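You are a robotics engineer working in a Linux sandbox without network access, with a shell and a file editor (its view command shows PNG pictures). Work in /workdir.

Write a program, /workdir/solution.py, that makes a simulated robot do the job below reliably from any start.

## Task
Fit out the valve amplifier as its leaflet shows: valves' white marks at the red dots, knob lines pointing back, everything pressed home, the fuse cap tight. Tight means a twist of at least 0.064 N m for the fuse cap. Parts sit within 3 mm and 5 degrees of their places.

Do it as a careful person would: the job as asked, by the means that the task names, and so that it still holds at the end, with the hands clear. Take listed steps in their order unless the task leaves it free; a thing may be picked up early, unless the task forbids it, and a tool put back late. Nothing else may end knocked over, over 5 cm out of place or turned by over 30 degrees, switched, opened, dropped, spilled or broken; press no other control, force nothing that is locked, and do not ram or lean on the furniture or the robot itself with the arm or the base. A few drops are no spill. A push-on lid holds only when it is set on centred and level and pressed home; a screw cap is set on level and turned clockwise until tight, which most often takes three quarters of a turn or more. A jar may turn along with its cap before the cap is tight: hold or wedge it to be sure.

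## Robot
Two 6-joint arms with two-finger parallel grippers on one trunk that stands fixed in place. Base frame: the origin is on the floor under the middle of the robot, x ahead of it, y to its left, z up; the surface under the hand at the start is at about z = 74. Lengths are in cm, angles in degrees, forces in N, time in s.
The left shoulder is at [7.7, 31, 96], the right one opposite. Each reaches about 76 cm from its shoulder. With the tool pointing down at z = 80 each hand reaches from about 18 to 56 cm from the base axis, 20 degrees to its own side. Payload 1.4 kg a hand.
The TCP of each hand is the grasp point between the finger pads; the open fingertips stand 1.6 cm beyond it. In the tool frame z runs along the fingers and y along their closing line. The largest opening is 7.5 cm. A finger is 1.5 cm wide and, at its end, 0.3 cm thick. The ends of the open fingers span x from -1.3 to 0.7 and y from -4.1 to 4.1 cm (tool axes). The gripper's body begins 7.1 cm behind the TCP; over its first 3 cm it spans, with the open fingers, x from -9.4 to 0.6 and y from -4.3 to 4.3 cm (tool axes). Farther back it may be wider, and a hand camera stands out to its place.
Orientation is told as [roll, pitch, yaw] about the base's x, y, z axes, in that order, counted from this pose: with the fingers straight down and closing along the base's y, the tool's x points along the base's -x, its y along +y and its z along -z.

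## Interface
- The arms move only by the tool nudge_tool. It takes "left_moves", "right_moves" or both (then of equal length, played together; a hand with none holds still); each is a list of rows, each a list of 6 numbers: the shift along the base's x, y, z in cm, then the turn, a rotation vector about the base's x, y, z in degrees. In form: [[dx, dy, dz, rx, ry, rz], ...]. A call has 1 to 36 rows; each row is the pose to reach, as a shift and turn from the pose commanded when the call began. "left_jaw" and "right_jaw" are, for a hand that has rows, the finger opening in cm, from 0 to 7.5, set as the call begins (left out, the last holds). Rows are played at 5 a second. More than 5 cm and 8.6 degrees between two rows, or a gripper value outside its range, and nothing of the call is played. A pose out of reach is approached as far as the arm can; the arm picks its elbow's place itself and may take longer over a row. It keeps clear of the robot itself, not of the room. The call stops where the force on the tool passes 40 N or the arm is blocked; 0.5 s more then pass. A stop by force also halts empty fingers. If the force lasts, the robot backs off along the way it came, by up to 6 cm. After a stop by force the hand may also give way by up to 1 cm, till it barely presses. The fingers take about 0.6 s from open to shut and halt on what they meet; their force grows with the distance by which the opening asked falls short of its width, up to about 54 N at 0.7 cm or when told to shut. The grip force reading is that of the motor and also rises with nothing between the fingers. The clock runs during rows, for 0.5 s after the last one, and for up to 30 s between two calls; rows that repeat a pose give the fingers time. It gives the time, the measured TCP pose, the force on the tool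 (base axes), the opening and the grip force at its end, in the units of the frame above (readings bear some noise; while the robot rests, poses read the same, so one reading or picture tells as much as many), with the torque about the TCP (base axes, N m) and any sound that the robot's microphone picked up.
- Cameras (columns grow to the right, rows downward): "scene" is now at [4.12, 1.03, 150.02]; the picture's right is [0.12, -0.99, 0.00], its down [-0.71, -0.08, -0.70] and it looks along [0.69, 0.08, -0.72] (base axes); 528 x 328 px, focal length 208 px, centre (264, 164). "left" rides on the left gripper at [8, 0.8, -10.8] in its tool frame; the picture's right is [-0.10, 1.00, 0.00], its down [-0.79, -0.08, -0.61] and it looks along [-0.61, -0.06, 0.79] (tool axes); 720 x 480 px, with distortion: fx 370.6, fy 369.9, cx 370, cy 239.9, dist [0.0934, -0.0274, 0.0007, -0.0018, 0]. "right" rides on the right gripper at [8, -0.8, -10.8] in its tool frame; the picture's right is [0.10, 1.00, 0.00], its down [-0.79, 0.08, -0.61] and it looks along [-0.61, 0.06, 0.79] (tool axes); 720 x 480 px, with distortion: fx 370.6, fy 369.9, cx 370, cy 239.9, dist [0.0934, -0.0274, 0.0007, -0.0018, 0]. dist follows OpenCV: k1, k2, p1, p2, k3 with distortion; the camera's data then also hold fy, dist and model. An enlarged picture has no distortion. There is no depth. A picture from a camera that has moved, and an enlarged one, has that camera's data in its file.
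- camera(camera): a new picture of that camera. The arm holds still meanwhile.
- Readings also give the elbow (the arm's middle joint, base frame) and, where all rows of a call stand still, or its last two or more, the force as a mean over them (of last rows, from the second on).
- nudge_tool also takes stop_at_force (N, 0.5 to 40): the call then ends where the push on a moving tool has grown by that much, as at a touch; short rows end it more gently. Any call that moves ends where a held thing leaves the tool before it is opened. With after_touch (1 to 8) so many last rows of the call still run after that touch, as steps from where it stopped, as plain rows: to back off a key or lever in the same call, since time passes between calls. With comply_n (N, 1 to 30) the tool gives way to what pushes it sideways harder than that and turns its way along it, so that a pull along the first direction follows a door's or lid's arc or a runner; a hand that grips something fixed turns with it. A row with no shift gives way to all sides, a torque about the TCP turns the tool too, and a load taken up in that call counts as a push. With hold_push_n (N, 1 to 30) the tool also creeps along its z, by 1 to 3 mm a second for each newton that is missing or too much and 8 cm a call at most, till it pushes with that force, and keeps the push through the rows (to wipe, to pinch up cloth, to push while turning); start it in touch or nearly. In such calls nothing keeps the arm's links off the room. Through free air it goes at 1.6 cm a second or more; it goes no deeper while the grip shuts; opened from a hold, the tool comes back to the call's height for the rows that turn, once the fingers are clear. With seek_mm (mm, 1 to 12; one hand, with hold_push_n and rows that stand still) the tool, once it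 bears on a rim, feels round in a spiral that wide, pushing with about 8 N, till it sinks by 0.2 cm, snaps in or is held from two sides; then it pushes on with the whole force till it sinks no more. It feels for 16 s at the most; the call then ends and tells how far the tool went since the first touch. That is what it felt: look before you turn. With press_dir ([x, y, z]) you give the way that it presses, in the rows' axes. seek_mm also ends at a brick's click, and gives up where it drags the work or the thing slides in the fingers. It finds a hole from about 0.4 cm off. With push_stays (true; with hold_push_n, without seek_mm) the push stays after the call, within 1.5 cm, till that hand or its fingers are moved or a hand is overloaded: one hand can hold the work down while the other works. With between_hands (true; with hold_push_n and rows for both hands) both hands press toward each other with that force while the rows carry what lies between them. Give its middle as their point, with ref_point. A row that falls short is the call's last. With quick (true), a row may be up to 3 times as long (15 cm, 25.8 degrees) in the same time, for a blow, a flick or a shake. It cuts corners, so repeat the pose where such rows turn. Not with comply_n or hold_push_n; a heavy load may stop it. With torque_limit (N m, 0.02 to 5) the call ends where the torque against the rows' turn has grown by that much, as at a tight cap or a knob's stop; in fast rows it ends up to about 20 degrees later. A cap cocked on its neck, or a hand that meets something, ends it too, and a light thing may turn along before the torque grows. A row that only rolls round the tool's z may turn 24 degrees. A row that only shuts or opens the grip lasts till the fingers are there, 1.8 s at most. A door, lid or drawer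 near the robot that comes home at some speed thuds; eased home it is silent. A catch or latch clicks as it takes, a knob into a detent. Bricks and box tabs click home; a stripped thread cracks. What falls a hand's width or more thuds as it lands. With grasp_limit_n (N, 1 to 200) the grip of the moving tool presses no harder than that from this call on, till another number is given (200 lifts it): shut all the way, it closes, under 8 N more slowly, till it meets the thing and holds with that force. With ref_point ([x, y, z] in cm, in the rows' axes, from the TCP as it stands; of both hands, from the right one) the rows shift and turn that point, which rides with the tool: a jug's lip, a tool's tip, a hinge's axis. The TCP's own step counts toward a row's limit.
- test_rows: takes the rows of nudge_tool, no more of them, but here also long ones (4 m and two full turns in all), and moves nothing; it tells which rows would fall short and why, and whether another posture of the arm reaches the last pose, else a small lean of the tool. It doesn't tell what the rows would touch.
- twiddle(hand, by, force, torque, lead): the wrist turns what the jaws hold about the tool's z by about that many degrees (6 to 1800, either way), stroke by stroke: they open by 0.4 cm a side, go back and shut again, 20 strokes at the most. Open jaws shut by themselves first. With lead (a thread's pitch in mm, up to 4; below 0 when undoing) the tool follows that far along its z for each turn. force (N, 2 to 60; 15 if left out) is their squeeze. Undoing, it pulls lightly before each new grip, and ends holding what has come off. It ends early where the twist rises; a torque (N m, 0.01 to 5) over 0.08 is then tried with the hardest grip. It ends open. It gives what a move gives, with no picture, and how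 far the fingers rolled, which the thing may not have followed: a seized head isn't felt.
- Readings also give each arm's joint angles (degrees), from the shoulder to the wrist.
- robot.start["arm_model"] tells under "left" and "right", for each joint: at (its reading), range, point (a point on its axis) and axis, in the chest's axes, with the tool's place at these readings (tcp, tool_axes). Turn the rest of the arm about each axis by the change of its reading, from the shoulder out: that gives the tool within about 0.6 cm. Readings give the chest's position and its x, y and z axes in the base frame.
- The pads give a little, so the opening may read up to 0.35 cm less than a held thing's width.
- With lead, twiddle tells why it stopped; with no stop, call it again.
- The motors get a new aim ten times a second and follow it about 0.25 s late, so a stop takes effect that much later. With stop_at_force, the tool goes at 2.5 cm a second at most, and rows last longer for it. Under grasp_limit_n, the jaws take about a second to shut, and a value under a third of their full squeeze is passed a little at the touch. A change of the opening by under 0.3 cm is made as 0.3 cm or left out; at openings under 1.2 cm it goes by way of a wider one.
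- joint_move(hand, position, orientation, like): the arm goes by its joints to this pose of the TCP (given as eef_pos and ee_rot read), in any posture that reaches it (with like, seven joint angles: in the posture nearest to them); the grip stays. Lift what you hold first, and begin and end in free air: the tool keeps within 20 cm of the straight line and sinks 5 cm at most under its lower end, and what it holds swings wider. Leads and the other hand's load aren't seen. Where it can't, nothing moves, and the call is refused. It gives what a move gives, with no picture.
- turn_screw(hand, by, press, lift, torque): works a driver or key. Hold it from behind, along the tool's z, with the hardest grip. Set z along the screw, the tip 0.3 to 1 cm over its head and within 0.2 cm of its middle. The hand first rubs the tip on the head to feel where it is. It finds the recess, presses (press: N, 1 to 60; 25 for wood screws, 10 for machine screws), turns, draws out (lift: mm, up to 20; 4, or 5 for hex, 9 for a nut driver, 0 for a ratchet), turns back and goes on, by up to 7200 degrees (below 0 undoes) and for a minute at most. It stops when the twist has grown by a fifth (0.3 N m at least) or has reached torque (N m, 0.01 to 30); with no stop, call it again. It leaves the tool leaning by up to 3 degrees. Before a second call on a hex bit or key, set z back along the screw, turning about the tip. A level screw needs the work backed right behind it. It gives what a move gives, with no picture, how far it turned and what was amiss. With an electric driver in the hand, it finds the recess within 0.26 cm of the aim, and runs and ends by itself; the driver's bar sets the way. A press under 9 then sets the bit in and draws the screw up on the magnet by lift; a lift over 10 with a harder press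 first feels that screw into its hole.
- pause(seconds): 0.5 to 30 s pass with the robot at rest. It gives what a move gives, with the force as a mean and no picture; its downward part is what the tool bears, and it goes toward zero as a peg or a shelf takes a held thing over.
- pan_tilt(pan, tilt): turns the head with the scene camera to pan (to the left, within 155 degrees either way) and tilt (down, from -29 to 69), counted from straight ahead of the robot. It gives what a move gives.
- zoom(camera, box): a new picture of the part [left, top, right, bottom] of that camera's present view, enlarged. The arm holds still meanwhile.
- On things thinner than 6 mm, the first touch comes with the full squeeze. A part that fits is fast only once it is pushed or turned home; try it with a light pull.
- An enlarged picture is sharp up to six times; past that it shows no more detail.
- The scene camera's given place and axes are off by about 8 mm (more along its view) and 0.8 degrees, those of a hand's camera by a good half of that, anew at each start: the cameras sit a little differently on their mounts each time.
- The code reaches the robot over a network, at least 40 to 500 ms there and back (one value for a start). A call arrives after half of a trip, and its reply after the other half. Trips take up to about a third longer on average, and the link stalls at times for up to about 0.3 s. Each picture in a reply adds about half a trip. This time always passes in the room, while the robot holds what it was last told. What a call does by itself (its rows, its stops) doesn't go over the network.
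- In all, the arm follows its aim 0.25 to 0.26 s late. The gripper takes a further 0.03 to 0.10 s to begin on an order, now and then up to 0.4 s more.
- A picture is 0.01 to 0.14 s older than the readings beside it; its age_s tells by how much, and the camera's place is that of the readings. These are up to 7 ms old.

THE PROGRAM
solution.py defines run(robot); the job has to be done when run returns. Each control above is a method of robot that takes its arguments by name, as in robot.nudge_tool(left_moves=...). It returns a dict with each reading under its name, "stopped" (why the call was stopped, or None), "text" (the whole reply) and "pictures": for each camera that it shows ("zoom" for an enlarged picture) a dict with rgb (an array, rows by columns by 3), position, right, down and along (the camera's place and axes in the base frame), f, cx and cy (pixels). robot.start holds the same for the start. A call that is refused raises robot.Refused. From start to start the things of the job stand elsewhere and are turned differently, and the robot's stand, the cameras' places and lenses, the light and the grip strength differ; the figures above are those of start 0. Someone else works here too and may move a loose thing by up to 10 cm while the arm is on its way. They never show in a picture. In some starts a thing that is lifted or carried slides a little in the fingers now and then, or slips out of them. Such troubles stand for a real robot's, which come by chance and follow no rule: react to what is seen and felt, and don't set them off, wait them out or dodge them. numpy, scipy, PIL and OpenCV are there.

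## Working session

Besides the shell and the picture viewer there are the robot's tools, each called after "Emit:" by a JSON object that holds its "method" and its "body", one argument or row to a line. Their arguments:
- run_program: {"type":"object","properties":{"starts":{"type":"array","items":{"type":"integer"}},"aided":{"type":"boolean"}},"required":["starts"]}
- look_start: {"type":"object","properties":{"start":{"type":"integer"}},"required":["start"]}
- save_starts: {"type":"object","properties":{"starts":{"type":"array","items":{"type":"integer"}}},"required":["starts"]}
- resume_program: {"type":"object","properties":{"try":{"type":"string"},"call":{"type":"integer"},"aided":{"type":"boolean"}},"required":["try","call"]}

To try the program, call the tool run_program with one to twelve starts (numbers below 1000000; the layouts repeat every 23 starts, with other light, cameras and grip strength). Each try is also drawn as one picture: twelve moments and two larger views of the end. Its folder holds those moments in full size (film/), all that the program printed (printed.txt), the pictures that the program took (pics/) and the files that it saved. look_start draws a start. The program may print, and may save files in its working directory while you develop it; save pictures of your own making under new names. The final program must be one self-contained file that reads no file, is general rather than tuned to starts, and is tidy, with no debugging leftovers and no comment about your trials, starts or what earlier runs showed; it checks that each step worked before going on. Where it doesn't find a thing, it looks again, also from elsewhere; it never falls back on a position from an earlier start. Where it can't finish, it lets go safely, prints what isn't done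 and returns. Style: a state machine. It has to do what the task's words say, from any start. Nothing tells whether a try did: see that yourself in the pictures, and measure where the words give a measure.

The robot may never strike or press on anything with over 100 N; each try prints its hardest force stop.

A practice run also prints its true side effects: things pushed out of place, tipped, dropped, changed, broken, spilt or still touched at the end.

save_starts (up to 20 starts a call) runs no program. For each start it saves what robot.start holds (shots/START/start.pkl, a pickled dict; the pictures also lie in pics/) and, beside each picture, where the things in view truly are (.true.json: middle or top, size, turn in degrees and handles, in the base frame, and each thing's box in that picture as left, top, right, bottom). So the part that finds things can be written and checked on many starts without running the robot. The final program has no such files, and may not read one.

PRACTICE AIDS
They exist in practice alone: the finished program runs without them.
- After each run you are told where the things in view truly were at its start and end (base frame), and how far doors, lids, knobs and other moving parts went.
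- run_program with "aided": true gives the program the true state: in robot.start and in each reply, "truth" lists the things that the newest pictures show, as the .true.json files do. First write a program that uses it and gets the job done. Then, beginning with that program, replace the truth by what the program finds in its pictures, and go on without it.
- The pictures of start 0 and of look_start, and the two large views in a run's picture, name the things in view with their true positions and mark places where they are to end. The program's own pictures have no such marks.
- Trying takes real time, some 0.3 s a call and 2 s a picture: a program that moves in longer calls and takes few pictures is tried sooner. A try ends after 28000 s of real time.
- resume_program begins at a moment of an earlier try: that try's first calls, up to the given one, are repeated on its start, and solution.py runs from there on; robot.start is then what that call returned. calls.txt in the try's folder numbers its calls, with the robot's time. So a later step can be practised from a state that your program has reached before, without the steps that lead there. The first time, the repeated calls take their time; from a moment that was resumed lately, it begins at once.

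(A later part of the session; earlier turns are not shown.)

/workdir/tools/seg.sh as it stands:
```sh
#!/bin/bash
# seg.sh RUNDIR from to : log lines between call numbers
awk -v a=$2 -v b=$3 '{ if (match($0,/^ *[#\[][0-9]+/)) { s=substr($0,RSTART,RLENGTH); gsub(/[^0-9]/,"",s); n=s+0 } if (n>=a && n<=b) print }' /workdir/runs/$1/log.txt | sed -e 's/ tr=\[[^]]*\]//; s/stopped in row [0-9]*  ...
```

```bash
cd /workdir && W=170 tools/seg.sh 059_start194 337 420 | grep -v -e "sight amp" -e joint0 -e "measure amp" -e pan_t | cut -c1-170 | head -70; grep "approach" runs/059_start194/log.txt
```

```text
[337] search fuse 
[337] choose fuse 
[339] approach fuse cap ('left', -10, 90, 90, 0.7, array([17.5, 46. ]))
 #340 nudge10 p=[11.82 53.8 84.19] Fz=0 Mz=-0.02 o=3.44/0.1 
 #341 sight fuse cap 0.88/105 dtool=[ 0.07 -0.25 -0.12 -0.48 -0.18 -0. ] at=[12.1 53.18 74.02] 45 d=[-0.62 0.29 0.02 -0.01] 0.2s
[341] reach fuse cap 
 #342 nudge6 p=[11.77 53.29 79.32] Fz=0 Mz=0.02 o=3.44/0.0 T(11.6, 51.6, 75.1)/26/0 
 #343 sight fuse cap 0.84/105 dtool=[ 0.04 -0.06 0.01 -0.11 -0.12 -0.01] at=[12.06 53.21 74.01] 45 d=[-0.04 0.03 -0. 0.03] T(11.6, 51.6, 75.1)/26/0 0.0s
 #344 nudge8 p=[11.98 53.04 76.9 ] Fz=1 Mz=0.01 o=3.44/0.1 T(11.6, 51.6, 75.1)/26/0 
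 #345 nudge1 p=[12.11 53.12 76.83] Fz=1 Mz=-0.05 o=3.44/0.2 T(11.6, 51.6, 75.1)/26/0 
 #346 sight fuse cap 0.88/105 dtool=[-0.02 -0.04 -0.02 -0.06 -0.04 -0.01] at=[12.12 53.2 74.02] 45 d=[ 0.06 -0.01 0. 0. ] T(11.6, 51.6, 75.1)/26/0 0.0s
 #347 nudge1 p=[12.21 53.25 76.79] Fz=0 Mz=-0.06 o=3.44/0.0 T(11.6, 51.6, 75.1)/26/0 
 #348 nudge1 p=[12.12 53.16 76.76] Fz=-1 Mz=0.02 o=3.44/0.1 T(11.6, 51.6, 75.1)/26/0 
[348] grasp fuse cap 
 #349 nudge8 p=[12.13 52.99 76.8 ] Fz=0 Mz=0.01 o=1.86/38.3 T(11.5, 51.5, 75.1)/26/0 
[349] lift fuse cap 
 #350 nudge14 off=[-3.69 36.6 0.41 0.01 -0.16 0.36] Fz=-2 Mz=0.07 o=1.86/38.3 T(10.6, 52.4, 81.9)/26/0 
[350] set_aside fuse cap 
 #351 nudge13 off=[ -4.59 26.45 -3.38 0.12 -0.61 -74.75] Fz=1 Mz=0.09 o=1.86/37.9 T(16.9, 44.6, 78.4)/-48/2 
 #353 held fuse cap 0.00/0 dheld=[0. 0. 0. 0. 0. 0.] off=[ -4.59 26.45 -3.38 0.12 -0.61 -74.75]
 #354 nudge6 off=[ -1.66 27.01 -3.58 -0.23 0.16 -75.33] Fz=1 Mz=0.02 o=1.86/38.2 
 #355 nudge1 off=[ -1.52 27.02 -3.65 -0.03 0.27 -75.17] Fz=1 Mz=-0.03 o=1.86/38.3 
 #356 nudge5 off=[ -2.15 26.91 -4.47 -1.56 1.61 -75.11] Fz=0 Mz=-0.03 o=1.86/37.7 
 #357 nudge5 off=[ -3.04 26.75 -5.3 -3.64 3.47 -75.06] Fz=0 Mz=0.0 o=1.86/38.4 
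 #358 nudge5 off=[ -3.84 26.65 -6.02 -5.38 5.07 -74.9 ] Fz=1 Mz=0.03 o=1.86/38.1 
 #359 nudge5 off=[ -4.51 26.5 -6.51 -6.93 6.4 -74.81] Fz=5 Mz=-0.01 o=1.86/38.3 
 #360 nudge5 off=[ -4.55 26.53 -6.51 -7.8 7.38 -74.77] Fz=9 Mz=-0.01 o=1.86/37.9 
 #361 nudge2 off=[ -4.51 26.47 -6.48 -7.66 7.4 -74.79] Fz=0 Mz=0.0 o=1.86/38.0 
 #362 nudge2 off=[ -4.51 26.47 -6.48 -7.66 7.4 -74.79] Fz=0 Mz=0.01 o=1.86/38.4 
 #363 nudge4 off=[ -4.51 26.46 -6.48 -7.66 7.4 -74.79] Fz=0 Mz=-0.01 o=2.85/0.1 
 #364 nudge5 p=[17.93 46.49 80.32] Fz=-2 Mz=0.04 o=2.85/0.1 
[364] survey fuse cap 
 #365 nudge9 p=[ 8.73 54.39 98.88] Fz=-1 Mz=0.07 o=2.85/0.1 
 #368 outlook scene eye=[ 0.9 5.67 148.77]
 #370 measure fuse cap guess=[ 9.02 67.92] -> [ 8.9 68.81] 45 s=0.38/108 like=0.54 m=0 0.1s
 #371 measure fuse cap guess=[22.39 66.9 ] -> [21.94 67.93] 45 s=0.29/108 like=0.35 m=0 0.1s
 #372 measure fuse cap guess=[17.78 50.34] -> [16.65 49.76] 45 s=0.31/62 like=0.55 m=0 0.1s
 #373 measure fuse cap guess=[29.22 54.62] -> [30.37 55.68] 45 s=0.44/107 like=-0.06 m=0 0.1s
 #374 measure fuse cap guess=[55.19 28.41] -> [55.58 29.99] 45 s=0.39/107 like=-0.11 m=0 0.1s
[374] search fuse cap 
 #377 nudge10 p=[14.34 49.49 92.42] Fz=1 Mz=0.04 o=7.5/0.1 
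 #378 outlook left eye=[ 6.85 46.25 103.01]
 #379 measure fuse cap guess=[17.3 65.61] -> [17.19 65.36] 45 s=0.20/107 like=0.90 m=0 0.2s
 #380 measure fuse cap guess=[ 8.42 56.67] -> [ 8.63 56.91] 45 s=0.26/107 like=0.90 m=0 0.2s
 #381 measure fuse cap guess=[13.07 61.35] -> [13.29 62.28] 45 s=0.23/107 like=0.72 m=0 0.2s
 #382 measure fuse cap guess=[10.75 59.01] -> [ 9.27 58.57] 45 s=0.18/107 like=0.38 m=0 0.2s
 #383 measure fuse cap guess=[18. 46.31] -> [17.98 46.03] 45 s=0.94/106 like=0.79 m=1 0.0s
[383] search fuse cap 
[383] choose fuse cap 
[385] approach fuse cap ('left', -7.5, 10, 10, 2.2, array([39.26, 14.07]))
 #386 nudge6 p=[18.48 47.03 84.36] Fz=1 Mz=-0.02 o=3.53/0.1 T(16.9, 44.7, 75.1)/-47/0 
 #387 sight fuse cap 0.15/66 dtool=[-0. 0.01 0. 0.02 0.01 -0. ] at=[17.98 46.03 74. ] 45 d=[0. 0. 0. 0.] T(16.9, 44.7, 75.1)/-47/0 0.1s
[387] reach fuse cap 
 #388 nudge7 p=[18.04 46.13 79.38] Fz=2 Mz=-0.05 o=3.53/0.0 T(23.9, 48.7, 75.1)/-47/0 
 #390 nudge9 p=[17.79 45.89 77.01] Fz=2 Mz=-0.02 o=3.53/0.0 T(23.9, 48.7, 75.1)/-47/0 
 #391 nudge1 p=[17.94 45.86 76.9 ] Fz=-0 Mz=-0.06 o=3.53/0.1 T(23.9, 48.7, 75.1)/-47/0 
[392] grasp fuse cap 
 #393 nudge8 p=[17.91 45.83 76.85] Fz=0 Mz=-0.01 o=0.0/32.3 T(23.9, 48.7, 75.1)/-47/0 
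TROUBLE grasp fuse cap Trouble('the fingers did not close on it')
[393] recover fuse cap 
 #396 nudge4 p=[17.89 45.84 76.86] Fz=-0 Mz=-0.01 o=3.41/0.1 T(23.9, 48.7, 75.1)/-47/0 
 #397 nudge6 p=[18.17 46.24 81.01] Fz=-1 Mz=0.0 o=3.41/0.1 T(23.9, 48.7, 75.1)/-47/0 
[397] survey fuse cap 
 #398 nudge9 p=[ 8.9 54.3 98.68] Fz=-2 Mz=0.04 o=3.41/0.0 T(23.9, 48.7, 75.1)/-47/0 
 #401 outlook scene eye=[ 0.9 5.67 148.77]
 #403 measure fuse cap guess=[24.78 49.73] -> [25. 50.12] 45 s=0.98/108 like=1.00 m=1 0.1s
[403] search fuse cap 
[403] choose fuse cap 
[405] approach fuse cap ('left', 40, -75, -20, 4.5, None)
 #406 nudge21 p=[20.21 53.06 81.59] Fz=2 Mz=0.0 o=3.41/0.1 T(23.9, 48.7, 75.1)/-47/0 
[339] approach fuse cap t=446 cpu=4 ('left', -10, 90, 90, 0.7, array([17.5, 46. ]))
[385] approach fuse cap t=505 cpu=15 ('left', -7.5, 10, 10, 2.2, array([39.26, 14.07]))
[405] approach fuse cap t=528 cpu=17 ('left', 40, -75, -20, 4.5, None)
[515] approach small knob t=742 cpu=37 ('left', 25, -60, -60, 1.2, array([53.,  0.]))
[549] approach small knob t=806 cpu=52 ('right', 25, 7, 7, 3.9, array([39.26, 14.07]))
[582] approach small knob t=850 cpu=54 ('left', 35, 40, 40, 2.5, None)
```

```bash
cd /workdir && ls && wc -l src/*.py && cat final.sh b.sh && cat src/doc.py src/main.py
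```

```text
__pycache__
b.sh
bak
exp
final.sh
mk.sh
pics
runs
shots
solution.py
src
start0
tools
view
   342 src/arm.py
    12 src/doc.py
   165 src/find.py
   541 src/job.py
   150 src/kin.py
     2 src/main.py
    60 src/model.py
   305 src/parts.py
   291 src/plan.py
   157 src/see.py
   363 src/vision.py
  2388 total
#!/bin/bash
cd /workdir; ( cat src/doc.py; for f in kin vision model parts arm plan see find job; do cat src/$f.py; echo; echo; done; cat src/main.py ) > solution.py
python3 -m py_compile solution.py; awk 'length>120 {print FILENAME": "FNR" too long"}' solution.py; wc -l solution.py
#!/bin/bash
cd /workdir; ./mk.sh src/{kin,vision,model,parts,arm,plan,see,find,job}.py exp/{aid,dbg}.py "$@"
"""Fits out the valve amplifier in the leaflet's order: four valves, the shield, the fuse, its cap and two knobs.

Things are found by their colours and measured by fitting models of their edges to the pictures. Each picture of a
hand camera also corrects a running estimate of where that hand truly is. The job itself is the state machine Job:

    prepare -> find_amplifier -> survey -> search -> choose (-> inspect) -> approach -> reach -> grasp -> lift
    -> carry -> align -> insert (-> back_off) -> press | slide | lower | set_on -> screw (-> regrip)
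    -> release -> check (-> retake) -> survey ... -> finish

A step that fails leads to recover, which gets clear and tries again, if need be by way of set_aside.
Lengths are in cm, angles in degrees and forces in N.
"""
def run(robot):
    Job(robot).run()
```

```bash
cd /workdir && sed -n 1,420p src/job.py
```

```text
# ----------------------------------------------------------------- the job

FLEX = 0.03    # cm that the readings sink for each newton of push, beyond what the hand truly does
HOVER = 0.5    # cm between a held part and the opening that it is aimed at
OUTWARD = (-0.04, -0.15, 0.05, -0.25, -0.08, 0.12)    # cm by which the tries at an opening are aimed away from the arm
THREAD, PITCH = 0.3, 0.15    # cm that the fuse cap sinks on its thread: in all, and in one turn
TIGHT = 0.13   # N m by which a tight cap's twist stands over that of a running one
PUSHES = ((25, 0), (23, 2), (32, 0), (25, 3.5), (37, 0), (37, 0))    # N of each press, and degrees by which it rocks
FOLDED = (0.0, 102.0, 78.0, 90.0, 0.0)    # joint angles of a parked arm, from the shoulder on
PATIENCE = 7   # setbacks with one part after which the job is given up
REACH = Box((20, -55, TABLE), (90, 55, TABLE))    # the stretch of table ahead of the head that the arms can work on


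class Job:
    """The state machine: each state is a method that returns the next one."""

    def __init__(self, robot):
        self.link = Link(robot)
        self.head, self.arms = Head(self.link), [Arm(self.link, side) for side in ("left", "right")]
        self.room = Room()
        self.oriented = set()
        self.coverage = self.part = self.arm = self.plan = self.origin = self.sweep = None
        self.gate = self.misses = self.setbacks = 0
        self.turned, self.twists = 0.0, []

    def run(self):
        state = self.prepare
        for _ in range(3000):
            try:
                state = state()
            except (Trouble, ValueError, self.link.robot.Refused) as trouble:
                print(f"{self.part.name if self.part else 'at the outset'}: {trouble}")
                self.setbacks += 1
                state = self.recover if self.setbacks <= PATIENCE + 3 else None
            if state is None:
                break
        left = [part.name for part in self.room.parts if part.holder is not self.room.amplifier]
        print("Not fitted: " + ", ".join(left) if left else "All parts are fitted.")

    # ---- moves and looks that the states share

    def travel(self, arm, goal, jaw=None):
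        skin = Gripper(max(arm.opening, jaw or 0)).skin()
        carried = self.part if arm.held is not None else None
        if carried is not None:
            skin = np.r_[skin, apply(arm.held, carried.skin())]
        route = plan_route(arm, goal, skin, self.room.solids(without=carried))
        if route is None:
            raise Trouble("there is no free way")
        arm.glide(route, rest=1, jaw=jaw)

    def park(self, arm, work):
        """Fold the arm and swing it aside, away from the place of work."""
        heading = bearing(work[:3, 3] - arm.kinematics.foot) + (65 if arm.side == "left" else -65)
        goal = arm.belief.tool(np.r_[arm.kinematics.side * np.clip(heading, -120, 120), FOLDED])
        if np.linalg.norm(difference(goal, arm.tool)[:3]) > 6:
            self.travel(arm, goal)

    def overlook(self, work, zone):
        """The head's view of a zone round a place of work, with the arms out of the way."""
        for arm in self.arms:
            self.park(arm, work)
        self.head.face(work[:3, 3])
        return Outlook(self.head, self.head.close_up(apply(work, zone.corners()), 0.0), self.room)

    def take_up(self, arm):
        """Make this the working arm."""
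        self.arm = arm
        for each in self.arms:
            each.anchor()
        self.park(self.arms[arm is self.arms[0]], self.room.amplifier.place)
        if arm not in self.oriented:
            self.orient(arm)

    def orient(self, arm):
        """Learn where a hand truly is by looking at the amplifier with it, from afar and then from near by."""
        amplifier = self.room.amplifier

        def finds(distance, turn, lean, draws):
            _, goal = plan_view(self.room, [arm], apply(amplifier.place, (-3, 0, PLATE)), distance, turn, lean)
            if goal is not None:
                self.travel(arm, goal, jaw=7.5)
            return goal is not None and sight(arm, arm.picture(), amplifier, self.room, draws).support > 0.58

        for turn in (0, 30, -30):
            if finds(34, turn, 10, 30) and finds(22, turn, 25, 3):
                return self.oriented.add(arm)
            arm.belief = Belief(arm.kinematics)
        raise Trouble("the hand camera does not find the amplifier")

    def go_and_view(self, arms, point, distance, turn, lean, worth=None):
        """Bring one of the arms' cameras to where it sees a point; tell whether one can."""
        arm, goal = plan_view(self.room, arms, point, distance, turn, lean, worth)
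        if arm is not None:
            self.take_up(arm)
            self.travel(arm, goal, jaw=7.5)
        return arm is not None

    def confirm(self, view, thing):
        """Measure a standing thing if it should be in the picture; tell whether the picture agrees with its place."""
        if not in_sight(self.arm, thing, self.room) or sight(self.arm, view, thing, self.room).support > GOOD:
            return True
        return thing is not self.room.amplifier and behind_plate(thing.place[:3, 3], self.arm.camera[:3, 3], 1.5).any()

    def glance(self):
        """A picture of the working hand; the amplifier in it, if any, tells where the hand is."""
        view = self.arm.picture()
        self.confirm(view, self.room.amplifier)
        return view

    def grasp_pose(self, back=0.0):
        plan = self.plan
        return self.part.place @ self.part.hold(plan.pick_heading, plan.lean, back + SHALLOW * (plan.spot is not None))

    def seat_pose(self, height, turn=0.0):
        """The tool's pose that holds the part this high over its seat."""
        return self.room.seat(self.part) @ pose((0, 0, height), rot_z(turn)) @ inverse(self.arm.held)

    def resting_place(self):
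        """Where the held part may be stood: on its plan's spot, or else where the hand took it from."""
        joints, held = self.origin
        return self.arm.belief.tool(joints) @ held if self.plan.spot is None else self.plan.spot

    def offset(self):
        """Shift and turn of the held part from its seat."""
        return own_step(self.arm.tool @ self.arm.held, self.room.seat(self.part))

    def over_seat(self):
        return np.linalg.norm(self.offset()[:2]) < 2

    def heading(self):
        """The hand's heading, counted from that of the part's seat."""
        return bearing((inverse(self.room.seat(self.part)) @ self.arm.tool)[:3, 1]) - 90

    def tip(self):
        """The lowest point of the held part, in the tool's frame."""
        return apply(self.arm.held, (0, 0, -self.part.hangs))

    def holding(self):
        """Whether the fingers are on the part, which may have slid to where it is thinner."""
        width = self.part.width
        return min(width - 0.45, 0.6 * width) < self.arm.opening < 2 * self.part.body.radius + 0.25

    def look_at_part(self):
        part, view = self.part, self.glance()
        within = inverse(part.guide.place) @ part.place
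        if not self.confirm(view, part.guide):
            raise Trouble("it is not where it was")
        part.place = part.guide.place @ within

    def look_at_held(self, view):
        """Find how the part sits in the hand. If it seems to have slid, a closer look has to bear that out."""
        arm, part = self.arm, self.part
        if not self.holding():
            raise Trouble("it is not in the hand")
        slid = sight_slid(arm, view, part, self.room)
        support, held = sight_held(arm, arm.held, part, self.room)
        if slid is not None:
            rival, slid = sight_held(arm, slid, part, self.room)
            if rival > support - 0.1:
                support, held = rival, slid
        arm.held, part.place = held, arm.tool @ held
        return support > GOOD

    def look_at_seat(self, view):
        self.part.place = self.arm.tool @ self.arm.held
        return self.confirm(view, self.room.amplifier)

    def doubt(self, reason):
        """A setback at first; if the same doubt outlasts looking anew, the work goes on."""
        if self.setbacks < 2:
            raise Trouble(reason)

    def height_under_load(self, force):
        """How high the held part is over its seat while the hand presses on it."""
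        arm, part = self.arm, self.part
        part.place = arm.tool @ arm.held
        fit = sight_bent(arm, arm.picture(), self.room, force)
        if fit.support < GOOD:
            return self.offset()[2] + FLEX * force
        return (inverse(arm.mount @ fit.T @ part.seat) @ arm.held)[2, 3]

    def draw_out(self):
        """Take the held part up off its seat, pulling harder where it sticks."""
        arm, clear = self.arm, self.part.gates[0] + 3.0
        for pull in (0.0, 15.0, 28.0):
            if self.offset()[2] < clear - 1.5:
                arm.bear(-pull, self.tip(), self.seat_pose(0.0))
                arm.line(shifted(arm.tool, UP * max(clear - self.offset()[2], 0.0)), step=0.4)

    def let_go(self):
        """Open the fingers and take them up and off the part."""
        arm, part = self.arm, self.part
        part.place = arm.tool @ arm.held
        arm.grip(part.width + 0.8)
        arm.held = self.sweep = None
        try:
            arm.line(shifted(arm.tool, UP * (part.body.top - part.grip_height + 3.0)), step=0.8)
        except Trouble:
            self.withdraw()

    def withdraw(self):
        """Take an empty hand back from the part, along its fingers."""
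        arm, part = self.arm, self.part
        arm.held = None
        if part.place is not None and np.linalg.norm((arm.tool - part.place)[:3, 3]) < part.standoff + part.body.top:
            arm.grip(max(arm.opening, part.width + SLACK))
            arm.line(arm.tool @ pose((0, 0, -part.standoff)), step=0.8)

    # ---- states

    def prepare(self):
        for arm in self.arms:
            if not calibrate_mount(arm, arm.lens):
                calibrate_mount(arm, arm.picture())
        return self.find_amplifier

    def find_amplifier(self):
        amplifier, ahead = self.room.amplifier, self.link.reading["head pan, tilt"][0]
        wide, near = Box(-REACH.half, REACH.half), Box((-20, -25, 0), (20, 25, 0))
        for pan in (0, 25, -25, 60, -60, 0):
            work = pose(rotation=rot_z(ahead + pan)) @ pose(REACH.middle)
            guesses = self.overlook(work, wide).guesses(amplifier, work, wide)
            finding = self.overlook(guesses[0], near).find(amplifier, guesses[0], near) if guesses else None
            if finding is not None:
                self.room.place_amplifier(finding.place)
                self.head.correct(finding.place @ inverse(finding.fit.T))
                return self.survey
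        raise Trouble("the amplifier is not to be seen")

    def survey(self):
        """Look the table over with the head; what has left its place is looked for anew."""
        room, amplifier = self.room, self.room.amplifier
        outlook = self.overlook(amplifier.place, ZONE)
        finding = outlook.measure(amplifier, amplifier.place, outlook.close_up(amplifier, [amplifier.place]), 0.3)
        if finding.fit.support < GOOD:
            return self.find_amplifier
        if np.linalg.norm(difference(finding.place, amplifier.place) * (1, 1, 1, 0, 0, 0.25)) > 0.3:
            room.place_amplifier(finding.place)
        if self.arm is not None and self.arm.held is not None:
            return self.carry
        for thing in room.standing():
            if thing.likeness > 0.4 and outlook.likeness_in_place(thing) < 0.5 * thing.likeness:
                room.forget(thing)
        outlook.look_for(room.missing())
        for thing in room.standing():
            thing.likeness = 0.0 if thing.place is None else outlook.likeness_in_place(thing)
        self.coverage = Coverage(room)
        self.coverage.note(outlook, [limb for arm in self.arms for limb in arm.limbs()])
        return self.search

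    def search(self):
        """Look for what is still missing with a hand camera, each time where least has been seen."""
        if not self.room.missing() or self.coverage.looks > 14:
            return self.choose
        spot = self.coverage.next_spot()
        if self.go_and_view(self.arms, spot, 30, 0, 0, lambda eye: 10 * self.coverage.worth(spot, eye)):
            outlook = Outlook(self.arm, self.glance(), self.room)
            outlook.look_for(self.room.missing())
            self.coverage.note(outlook)
        return self.search

    def choose(self):
        """Take the leaflet's next part in hand, and settle the arm and the hold for it."""
        part = self.part = next(part for part in self.room.parts if part.holder is not self.room.amplifier)
        if part.place is None:
            raise Trouble("it is not to be found")
        if part.badge and not part.turn_seen:
            return self.inspect
        self.plan = Planner(self.room, self.arms, part).best()
        if self.plan is None:
            raise Trouble("no hold reaches both the part and its seat")
        known = self.plan.arm in self.oriented
        self.take_up(self.plan.arm)
        return self.approach if known else self.choose

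    def inspect(self):
        """Look at the part from side after side, each time where most is yet unseen, until its stripe shows."""
        part = self.part

        def shown(eye):
            back = pose(-part.place[:3, 3])
            screens = [(part.opaque, np.eye(4), 0.055)] + moved_screens(back, self.room.screens(part))
            return part.badge.shown(apply(back, eye), screens)

        unseen = 1 - 0.3 * shown(self.head.camera[:3, 3])
        for _ in range(8):
            if self.go_and_view(self.arms, apply(part.place, UP), 22, 0, 20, lambda eye: 3 * unseen @ shown(eye)):
                outlook = Outlook(self.arm, self.glance(), self.room)
                if part.holder is None:
                    outlook.look_for([part])
                else:
                    outlook.fill(part.holder)
                if part.turn_seen:
                    return self.choose
                unseen *= 1 - 0.6 * shown(outlook.eye)
        raise Trouble("its stripe is not to be seen")

    def approach(self):
        arm, part, planned = self.arm, self.part, self.part.place
        self.travel(arm, self.grasp_pose(part.standoff + 3), jaw=part.width + SLACK)
        arm.belief.aim_at(part.guide)
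        self.look_at_part()
        return self.choose if part.badge and abs(own_step(part.place, planned)[5]) > 10 else self.reach

    def reach(self):
        arm = self.arm
        for back, step, within in ((0.6 * self.part.standoff, 0.8, 0.2), (0.0, 0.3, 0.1)):
            arm.line(self.grasp_pose(back), step=step)
            arm.settle(self.grasp_pose(back), self.part.pad, within)
            self.look_at_part()
        arm.settle(self.grasp_pose(), self.part.pad, 0.1)
        return self.grasp

    def grasp(self):
        arm, part, plan = self.arm, self.part, self.plan
        arm.grip(0, rows=8, grasp_limit_n=part.squeeze)
        if not -0.45 < arm.opening - part.width < 0.25:
            raise Trouble("the fingers did not close on it")
        arm.belief.aim_at(None)
        self.link.sounds.clear()
        arm.held = inverse(arm.tool) @ part.place @ pose(rotation=rot_z(plan.pick_heading - plan.seat_heading))
        self.origin = arm.joints, arm.held.copy()
        arm.held[1, 3] -= apply(arm.held, (0, 0, part.grip_height))[1]
        return self.lift

    def lift(self):
        arm, start = self.arm, self.arm.tool
        if self.plan.spot is not None:
            arm.line(start @ pose((0, 0, -7)), step=0.5)
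            return self.set_aside
        if self.over_seat():
            self.draw_out()
            return self.survey
        arm.line(shifted(start, UP * (self.part.draw + 1.0)), step=0.3)
        arm.line(shifted(start, UP * 5.0))
        return self.carry

    def set_aside(self):
        """Stand the held part down, feeling round for the hole where it came out of one."""
        arm, part = self.arm, self.part
        self.travel(arm, shifted(self.resting_place() @ inverse(arm.held), UP * (part.draw + 3.0)))
        gap = HOVER if self.look_at_held(self.glance()) else 3.0
        spot = self.resting_place()
        hover = shifted(spot @ inverse(arm.held), part.draw * UP + gap * arm.arc(self.tip()))
        arm.line(hover, step=0.6)
        arm.settle(hover, self.tip(), 0.1)
        arm.touch_down(self.tip())
        if part.draw:
            arm.feel_for_hole()
        arm.relax()
        self.let_go()
        part.place, part.likeness = pose(np.r_[part.place[:2, 3], spot[2, 3]], rot_z(bearing(part.place[:3, 0]))), 0.0
        return self.survey if self.setbacks < PATIENCE else self.finish

    def carry(self):
        self.gate = self.misses = 0
        self.travel(self.arm, self.seat_pose(self.part.gates[0] + 3.0))
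        view = self.arm.picture()
        found = self.look_at_seat(view)
        if not self.look_at_held(view):
            raise Trouble("it is not to be seen between the fingers")
        if not found:
            self.doubt("its seat is not where it was")
        return self.align

    def align(self):
        """Hover where the shoulder alone would lower the part into its next opening."""
        arm, part = self.arm, self.part
        gate, arc = part.gates[self.gate], arm.arc(self.tip())
        if clearance(arm, arm.posture(self.seat_pose(0.0)), Gripper(arm.opening).skin(), self.room.solids(part)) < -0.5:
            raise Trouble("as it sits in the fingers, the hand has no room at its seat")
        aside = OUTWARD[self.misses] * unit((part.place[:3, 3] - arm.kinematics.foot) * (1, 1, 0))
        arm.line(shifted(self.seat_pose(gate), aside + (HOVER + 0.3) * arc), step=0.6)
        found = []
        while len(found) < 5:
            arm.settle(shifted(self.seat_pose(gate), aside + HOVER * arc), self.tip(), 0.07, 3, arc)
            view = arm.picture()
            found.append(self.look_at_seat(view))
            if (len(found) > 1 or self.look_at_held(view)) and found[-1]:
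                miss = apply(arm.tool, self.tip()) - apply(self.seat_pose(gate), self.tip()) - aside
                if np.linalg.norm(miss - miss[2] * arc) < part.leeway:
                    break
        if not any(found):
            self.doubt("its seat is not where it was")
        return self.insert

    def insert(self):
        arm, part = self.arm, self.part
        gate = part.gates[self.gate]
        for depth in part.probes:
            arm.sink(self.tip(), self.offset()[2] - gate + depth)
            if self.offset()[2] < gate - 0.4:
                break
        if part.shove:
            arm.bear(part.shove, self.tip(), self.seat_pose(0.0))
        height = self.height_under_load(part.shove or 2.5 * depth)
        if part.shove:
            arm.relax()
        if height > gate - 0.2:
            return self.back_off
        if self.gate + 1 == len(part.gates):
            return getattr(self, part.fastening)
        self.gate += 1
        return self.align

    def back_off(self):
        """Lift the part off the rim that it has met, to aim it anew."""
        self.misses += 1
        if self.misses == len(OUTWARD):
            raise Trouble("the part does not go in")
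        self.arm.sink(self.tip(), -1.0)
        return self.align

    def slide(self):
        """Run the shield down its socket first, as a push would swing it in the fingers."""
        self.arm.line(self.seat_pose(0.2), step=0.25)
        return self.press if self.height_under_load(3.0) < self.part.gates[-1] - 0.4 else self.back_off

    def press(self):
```

```bash
cd /workdir && sed -n 420,545p src/job.py
```

```text
    def press(self):
        """Press ever harder, and rock, until the part snaps home; in the end its height alone has to tell."""
        for force, rock in PUSHES:
            self.arm.bear(force, self.tip(), self.seat_pose(0.0), rock)
            self.arm.relax()
            if self.link.snapped():
                return self.release
            view = self.arm.picture()
            seen = self.look_at_seat(view) & self.look_at_held(view)
            if seen and self.offset()[2] > self.part.gates[-1] - 0.15:
                return self.back_off
        if seen and self.setbacks >= 3 and self.offset()[2] < 0.2:
            return self.release
        raise Trouble("it does not go home")

    def lower(self):
        """Take the fuse as far down its bore as the fingers can; it slides the rest of the way."""
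        self.arm.line(self.seat_pose(0.55), step=0.25)
        if self.height_under_load(2.0) > 1.1:
            raise Trouble("the fuse sticks in its holder")
        self.arm.relax()
        return self.release

    def set_on(self):
        """Bring the cap down on the start of its thread."""
        self.arm.sink(self.tip(), self.offset()[2] + 0.5)
        if self.height_under_load(3.0) > THREAD + 0.2:
            raise Trouble("the cap does not reach its thread")
        self.turned, self.twists = 0.0, []
        self.sweep = plan_sweep(self.room, self.arm, self.part, self.plan)
        return self.screw

    def screw(self):
        """One clockwise stroke. On a tight cap the fingers slip, and the twist stays high."""
        arm, seat = self.arm, self.room.seat(self.part)
        start, stroke = inverse(seat) @ arm.tool, self.heading() - self.sweep[0]
        path = [seat @ pose(rotation=rot_z(-turn)) @ start for turn in np.linspace(0, stroke, 2 + int(stroke / 4))[1:]]
        arm.follow(path, push=2.5, point=self.tip(), rest=2)
        self.turned += stroke
        self.twists.append(self.link.reading[arm.side + "_torque"][2])
        arm.relax()
        if len(self.twists) > 4 and min(self.twists[-2:]) > np.median(self.twists[:-2]) + TIGHT:
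            return self.release
        if self.turned > 1300:
            raise Trouble("the cap does not get tight")
        return self.regrip

    def regrip(self):
        arm, part, seat = self.arm, self.part, self.room.seat(self.part)
        rise = max(THREAD - PITCH * self.turned / 360, 0.0) + 0.1
        arm.grip(part.width + 1.0)
        low, high = self.heading(), self.sweep[1]
        path = [seat @ pose((0, 0, rise)) @ part.hold(heading, self.plan.lean)
                for heading in np.linspace(low, high, 2 + int(abs(high - low) / 6))]
        arm.follow(path[1:])
        sight(arm, arm.picture(), self.room.amplifier, self.room)
        arm.settle(path[-1], part.pad, 0.1, 3)
        arm.relax()
        arm.grip(0, rows=5, grasp_limit_n=part.squeeze)
        if not self.holding():
            raise Trouble("the fingers did not close on it")
        arm.held = inverse(arm.tool) @ seat @ pose((0, 0, rise - 0.1))
        return self.screw

    def release(self):
        self.let_go()
        return self.check

    def check(self):
        """See, from another side if need be, that the part has stayed on its seat."""
        arm, part, seat = self.arm, self.part, self.room.seat(self.part)
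        part.place = seat
        for turn in (None, 0, 40, -40):
            if turn is None or self.go_and_view([arm], apply(seat, UP), 20, turn, 25):
                fit, off = sight_seated(arm, self.glance(), part, self.room)
                if fit.support > GOOD and abs(off[5]) > part.askew and self.setbacks < 2:
                    part.place = seat @ pose(rotation=rot_z(off[5]))
                    return self.retake
                if self.link.snapped() or fit.support > GOOD and abs(off[2]) < 0.25:
                    part.holder, self.setbacks = self.room.amplifier, 0
                    self.link.sounds.clear()
                    return self.finish if part is self.room.parts[-1] else self.survey
        raise Trouble("it is not on its seat")

    def retake(self):
        """Go back for a knob whose line points astray, to pull it off and set it on anew."""
        self.plan = self.plan._replace(pick_heading=self.plan.seat_heading)
        self.setbacks += 1
        return self.approach

    def recover(self):
        """Get clear after a setback; then try again, with the part still in hand or by looking for it anew."""
        arm, part, again = self.arm, self.part, self.setbacks < PATIENCE
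        for each in self.arms:
            each.anchor()
            each.belief.aim_at(None)
        if self.sweep is not None:
            if again:
                return self.regrip
            self.let_go()
        elif arm is not None and arm.held is not None and self.holding():
            if self.link.snapped():
                return self.release
            if self.over_seat():
                self.draw_out()
            keep = self.setbacks % (3 if part.holder is None else 5) and self.plan.spot is None
            return self.survey if again and keep else self.set_aside
        elif part is not None and part.holder is not self.room.amplifier:
            if arm is not None:
                self.withdraw()
            if self.link.snapped():
                return self.check
            self.room.forget(part)
        if not again:
            return self.finish
        return self.survey if self.room.amplifier.place is not None else self.find_amplifier

    def finish(self):
        """Take the hands clear."""
        if self.room.amplifier.place is not None:
            for arm in self.arms:
                self.park(arm, self.room.amplifier.place)
```

```bash
cd /workdir && cat src/arm.py
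```

```text
# -------------------------------------------------------------------- arms

class Trouble(Exception):
    """A step did not go as it should."""


class Stopped(Trouble):
    """A move was cut short."""


class Belief:
    """Kalman filter of how far the hand truly is from where the motors put it."""
    OFFSET, SAG, FOOT, TWIST = slice(0, 6), slice(6, 10), slice(10, 13), slice(13, 16)
    PLAY, TARGET = slice(16, 22), slice(22, 26)
    SPREAD = vec(1.3, 1.0, 1.2, 2.0, 2.0, 2.0, 0.6, 0.6, 0.6, 0.6, 1.2, 1.2, 0.2, 0.5, 0.5, 0.5,
                 0.2, 0.25, 0.3, 0.5, 0.5, 0.5, 0.0, 0.0, 0.0, 0.0)
    LEVERS = vec(45.0, 25.0, 8.0, 8.0)

    def __init__(self, kinematics):
        self.kinematics = kinematics
        self.state = np.zeros(len(self.SPREAD))
        self.covariance = np.diag(self.SPREAD ** 2)
        self.joints, self.target = np.zeros(6), None

    def aim_at(self, thing):
        """From now on the place of this thing is estimated along with the hand's."""
        self.target = thing
        self.covariance[self.TARGET] = self.covariance[:, self.TARGET] = 0.0
        self.covariance[self.TARGET, self.TARGET] = np.diag(vec(0.5, 0.5, 0.05, 8.0) ** 2)

    def place(self, thing, state):
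        if thing is not self.target:
            return thing.place
        x, y, z, turn = state[self.TARGET]
        return stepped(thing.place, vec(x, y, z, 0, 0, turn))

    def kept(self, q):
        """How much of the play seen at the last look still holds at these joint angles."""
        return 0.97 * math.exp(-np.linalg.norm(q - self.joints) / 40.0)

    def tool(self, q, state=None):
        if state is None:
            state = self.state.copy()
            state[self.PLAY] *= self.kept(q)
        points, axes, T = self.kinematics.frames(q)
        lever = np.cross(axes, apply(T, (-4.4, 0, -12)) - points)[1:5, 2] / self.LEVERS
        true = q + state[self.OFFSET] + state[self.PLAY] + np.r_[0, state[self.SAG] * lever, 0]
        return shifted(self.kinematics.frames(true)[2], state[self.FOOT]) @ pose(rotation=rot(state[self.TWIST]))

    def joints_for(self, goal):
        """Motor angles that bring the true hand to the goal, or None."""
        aim = goal
        for _ in range(4):
            q = self.kinematics.solve(aim, slack=0.25)
            if q is None:
                return None
            aim = stepped(goal, difference(self.kinematics.frames(q)[2], self.tool(q)))
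        return self.kinematics.solve(aim)

    def slopes(self, q, point):
        """Shift of a tool point and turn of the true hand for a degree at each joint."""
        at = pose(point)
        return np.array([difference(self.tool(q + 0.01 * e) @ at, self.tool(q) @ at) / 0.01 for e in np.eye(6)]).T

    def expect(self, q, mount, thing):
        """Pose of a thing in the hand camera's frame, and its slopes against the state."""
        keep = np.ones(len(self.state))
        keep[self.PLAY] = self.kept(q)
        self.state, self.joints = self.state * keep, q
        self.covariance = self.covariance * np.outer(keep, keep) + np.diag((1 - keep ** 2) * self.SPREAD ** 2)

        def seen(state):
            return inverse(self.tool(q, state) @ mount) @ self.place(thing, state)

        T = seen(self.state)
        return T, np.array([own_step(seen(self.state + 0.01 * e), T) / 0.01 for e in np.eye(len(self.state))]).T

    def learn(self, slopes, spread, step, remaining):
        gain = self.covariance @ slopes.T @ np.linalg.inv(spread)
        self.state = self.state + gain @ step
        self.covariance = self.covariance - gain @ (spread - remaining) @ gain.T
        if self.target is not None:
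            self.target.place = self.place(self.target, self.state)
        self.state[self.TARGET] = 0.0


class Viewer:
    """One of the cameras; camera is where it is believed to be."""
    doubt = 0.4    # cm by which its height over the table may be off

    def __init__(self, link, name):
        self.link, self.name = link, name
        self.lens = View(link.robot.start["pictures"][name])

    def hand(self, margin):
        """What rides in front of the lens, as screens in the camera's frame."""
        return []

    def picture(self):
        return View(self.link.robot.camera(camera=self.name)["pictures"][self.name])

    def close_up(self, points, border):
        """An enlarged picture round points of the base frame."""
        points, size = apply(inverse(self.camera), points), self.lens.size
        pixels = self.lens.project(points)
        half = np.ptp(pixels, axis=0) / 2 + border * self.lens.focal / max(points[:, 2].mean(), 1.0)
        half = size * np.clip((half / size).max(), 1 / 12, 0.48)
        middle = np.clip((pixels.min(axis=0) + pixels.max(axis=0)) / 2, half, size - half)
        box = np.r_[middle - half, middle + half].tolist()
        return View(self.link.robot.zoom(camera=self.name, box=box)["pictures"]["zoom"])


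class Head(Viewer):
    def __init__(self, link):
        super().__init__(link, "scene")
        self.error, self.doubt = np.eye(4), 1.0

    @property
    def camera(self):
        return self.lens.pose @ self.error

    def correct(self, camera):
        """Take this for the camera's true pose."""
        self.error, self.doubt = inverse(self.lens.pose) @ camera, 0.2

    def face(self, point):
        way = point - self.camera[:3, 3]
        self.link.call("pan_tilt", pan=bearing(way), tilt=min(math.degrees(math.asin(-unit(way)[2])), 68.0))
        self.lens = self.picture()


class Arm(Viewer):
    """One arm: its commanded pose, its readings and moves that allow for the joints' friction."""
    FRICTION = vec(0.2, 0.8, 0.25, 0.25, 0.3, 0.25)
    FINEST = vec(0.04, 0.08, 0.12, 0.06, 0.06, 0.12)
    STIFFNESS = vec(80.0, 80.0, 80.0, 10.0, 10.0, 10.0)

    def __init__(self, link, side):
        super().__init__(link, side)
        self.side = side
        self.kinematics = Kinematics(link.robot.start["arm_model"][side], vec(0, 0, link.reading["chest position"][2]))
        self.belief = Belief(self.kinematics)
        self.command = self.read
        self.mount = inverse(self.read) @ self.lens.pose
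        self.held = None

    @property
    def read(self):
        turn = Rotation.from_euler("xyz", self.link.reading[self.side + "_ee_rot"], degrees=True)
        return pose(self.link.reading[self.side + "_eef_pos"], turn.as_matrix() @ TOOL_DOWN)

    @property
    def joints(self):
        q = self.kinematics.solve(self.read)
        return q if q is not None else np.delete(vec(*self.link.reading[self.side + "_joint angles"]), 2)

    @property
    def tool(self):
        return self.belief.tool(self.joints)

    @property
    def camera(self):
        return self.tool @ self.mount

    def hand(self, margin):
        return [(Gripper(self.opening), inverse(self.mount), margin)]

    def limbs(self):
        """Upper arm, forearm and hand as rough screens in the base frame."""
        points, _, tool = self.kinematics.frames(self.joints)
        chain, screens = [points[0], points[2], points[3], apply(tool, (-4.4, 0, -4))], []
        for start, end in zip(chain, chain[1:]):
            way, length = end - start, np.linalg.norm(end - start)
            turn = rot_z(bearing(way)) @ rot_y(math.degrees(math.acos(way[2] / length)))
            screens.append((Lathe([(4.5, -4), (4.5, length + 4)]), pose(start, turn), 0.0))
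        return screens

    @property
    def opening(self):
        return self.link.reading[self.side + "_opening"]

    def allows(self, q):
        return bool(((q > self.kinematics.limits[:, 0] + 1) & (q < self.kinematics.limits[:, 1] - 1)).all())

    def posture(self, goal):
        q = self.belief.joints_for(goal)
        if q is None:
            raise Trouble("a pose is out of reach")
        return q

    def play(self, poses, jaw=None, **options):
        """Command these poses, one to a row."""
        for first in range(0, len(poses), 36):
            part = poses[first:first + 36]
            arguments = {self.side + "_moves": [difference(T, self.command).tolist() for T in part]}
            if jaw is not None:
                arguments[self.side + "_jaw"] = float(jaw)
            reply = self.link.call("nudge_tool", **arguments, **options)
            self.command = part[-1]
            if reply["stopped"] or "out of reach" in reply["text"]:
                self.anchor()
            if reply["stopped"]:
                raise Stopped(f"the {self.side} arm {reply['stopped']}")

    def anchor(self):
        """Command the pose that the arm has now. Rows count from the command, which a stop leaves unknown."""
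        reading, self.command = self.link.reading, self.read
        with contextlib.suppress(self.link.robot.Refused):
            self.link.call("joint_move", hand=self.side, position=reading[self.side + "_eef_pos"],
                           orientation=reading[self.side + "_ee_rot"], like=reading[self.side + "_joint angles"])

    def glide(self, path, pace=1.0, rest=0, **options):
        """Command the joints through a list of postures, in rows that are short enough."""
        poses, last = [], self.command
        q = self.kinematics.solve(last)
        q = self.joints if q is None else q
        for goal in path:
            for share in np.linspace(0, 1, 2 + int(4 * np.abs(goal - q).max()))[1:]:
                T = self.kinematics.frames(q + share * (goal - q))[2]
                step = difference(T, last)
                if np.linalg.norm(step[:3]) > 3.0 * pace or np.linalg.norm(step[3:]) > 6.0 * pace:
                    poses.append(T)
                    last = T
            q = goal
        poses += [self.kinematics.frames(q)[2]] * (1 + rest)
        self.play(poses, **options)

    @property
    def trail(self):
        """How far each joint's command is ahead of the joint."""
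        ordered = self.kinematics.solve(self.command)
        return np.zeros(6) if ordered is None else ordered - self.joints

    def follow(self, path, push=0.0, point=(0, 0, 0), rest=0, **options):
        """Move the true hand through the poses, each joint led by what its friction takes; push presses it down."""
        q, lead, poses = self.joints, np.clip(self.trail, -2 * self.FRICTION, 2 * self.FRICTION), []
        for goal in path:
            ahead = self.posture(goal)
            lead = np.clip(lead + 6 * (ahead - q), -self.FRICTION, self.FRICTION)
            q = ahead
            poses.append(self.kinematics.frames(q + lead + self.wind_up(q, push, point))[2])
        self.play(poses + poses[-1:] * rest, **options)

    def line(self, goal, step=1.0, **options):
        start, way = self.tool, difference(goal, self.tool)
        count = max(1, math.ceil(max(np.linalg.norm(way[:3]) / step, np.linalg.norm(way[3:]) / (3 * step))))
        self.follow([stepped(start, way * k / count) for k in range(1, count + 1)], **options)

    def settle(self, goal, point, within, tries=5, upward=UP):
        """Bring a point of the tool to where the goal has it. A miss along upward counts for little.

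        The large joints stick and slip, so the last millimetres are left to the wrist."""
        weights = np.diag(vec(1, 1, 0.2, 0.04, 0.04, 0.04))
        weights[:2, 2] = -upward[:2]
        for _ in range(tries):
            q, trail = self.joints, self.trail
            off = weights @ np.r_[apply(goal, point) - apply(self.tool, point), difference(goal, self.tool)[3:]]
            if np.linalg.norm(off) < within:
                return
            slopes = weights @ self.belief.slopes(q, point)
            for joints in ([3, 4, 5], [1, 3, 4, 5], [0, 1, 3, 4, 5], range(6)):
                gap = np.zeros(6)
                gap[joints] = np.linalg.lstsq(slopes[:, joints], off, rcond=0.002)[0]
                if np.linalg.norm(off - slopes @ gap) < 0.8 * within:
                    break
            moves, way = np.abs(gap) > self.FINEST, np.sign(gap)
            if not moves.any():
                return
            ahead = way * np.clip(way * trail + 0.3 * self.FRICTION, 0.6 * self.FRICTION, 2.0)
            self.glide([q + np.where(moves, gap + ahead, 0.8 * trail)])

    def arc(self, point):
        """How a point of the tool moves for each cm that the shoulder alone lifts it."""
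        slope = self.belief.slopes(self.joints, point)[:3, 1]
        return slope / slope[2]

    def sink(self, point, depth):
        """Lower a point of the tool by the shoulder alone; the other joints stick, so it cannot stray."""
        q, trail = self.joints, self.trail
        last = math.copysign(self.FRICTION[1], depth) - depth / self.belief.slopes(q, point)[2, 1]
        leads = np.linspace(trail[1], last, 4 + int(4 * abs(depth)))[1:]
        self.play([self.kinematics.frames(q + np.r_[0.8 * trail[0], lead, 0.8 * trail[2:]])[2] for lead in leads])

    def touch_down(self, point):
        """Lower a point of the tool step by step until something bears it."""
        for _ in range(8):
            height = apply(self.tool, point)[2]
            self.sink(point, 0.7)
            if apply(self.tool, point)[2] > height - 0.3:
                break

    def wind_up(self, q, force, point):
        """How far the joints' commands must lead them for a point of the tool to press down with this force."""
        return np.degrees(-force * np.degrees(self.belief.slopes(q, point)[2]) / 100 / self.STIFFNESS) if force else 0.0

    def bear(self, force, point, attitude, rock=0.0):
        """Press a point of the tool down, the hand turned as in the pose attitude, and rock the hand about that point.

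        Rocking ends at a snap, as it would twist a part that is fast. The robot ends a very firm push as a stop."""
        pivot = apply(self.tool, point)

        def pressing(lean):
            R = rot(lean) @ attitude[:3, :3]
            q = self.posture(pose(pivot - R @ point, R))
            return q + self.wind_up(q, force, point)

        with contextlib.suppress(Stopped):
            self.glide([pressing(np.zeros(3))], pace=1.25, rest=1)
            for leans in np.split(circle(rock, 0.0, 12), 6) * (2 if rock else 0):
                if not self.link.snapped():
                    self.play([self.kinematics.frames(pressing(lean))[2] for lean in leans])

    def feel_for_hole(self):
        """Press lightly down and round, until what the hand holds sinks in."""
        with contextlib.suppress(Stopped):
            self.play([self.command] * 2, hold_push_n=6, seek_mm=5, press_dir=[0, 0, -1])
            self.anchor()

    def relax(self):
        """Take the push off whatever the hand touches."""
        for _ in range(2):
            self.glide([self.joints], pace=0.5, rest=1)

    def grip(self, opening, rows=4, **options):
        self.play([self.command] * rows, jaw=opening, **options)


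class Link:
    """The robot with its newest reading."""

    def __init__(self, robot):
        self.robot, self.reading, self.sounds = robot, robot.start, []

    def call(self, name, **arguments):
        self.reading = getattr(self.robot, name)(**arguments)
        self.sounds += [line for line in self.reading["text"].split("\n") if line.startswith("heard")]
        return self.reading

    def snapped(self):
        """Whether a part has been heard to snap home, and not to pop out again."""
        heard = " ".join(self.sounds)
        return heard.rfind("snap") > heard.rfind("pop")
```

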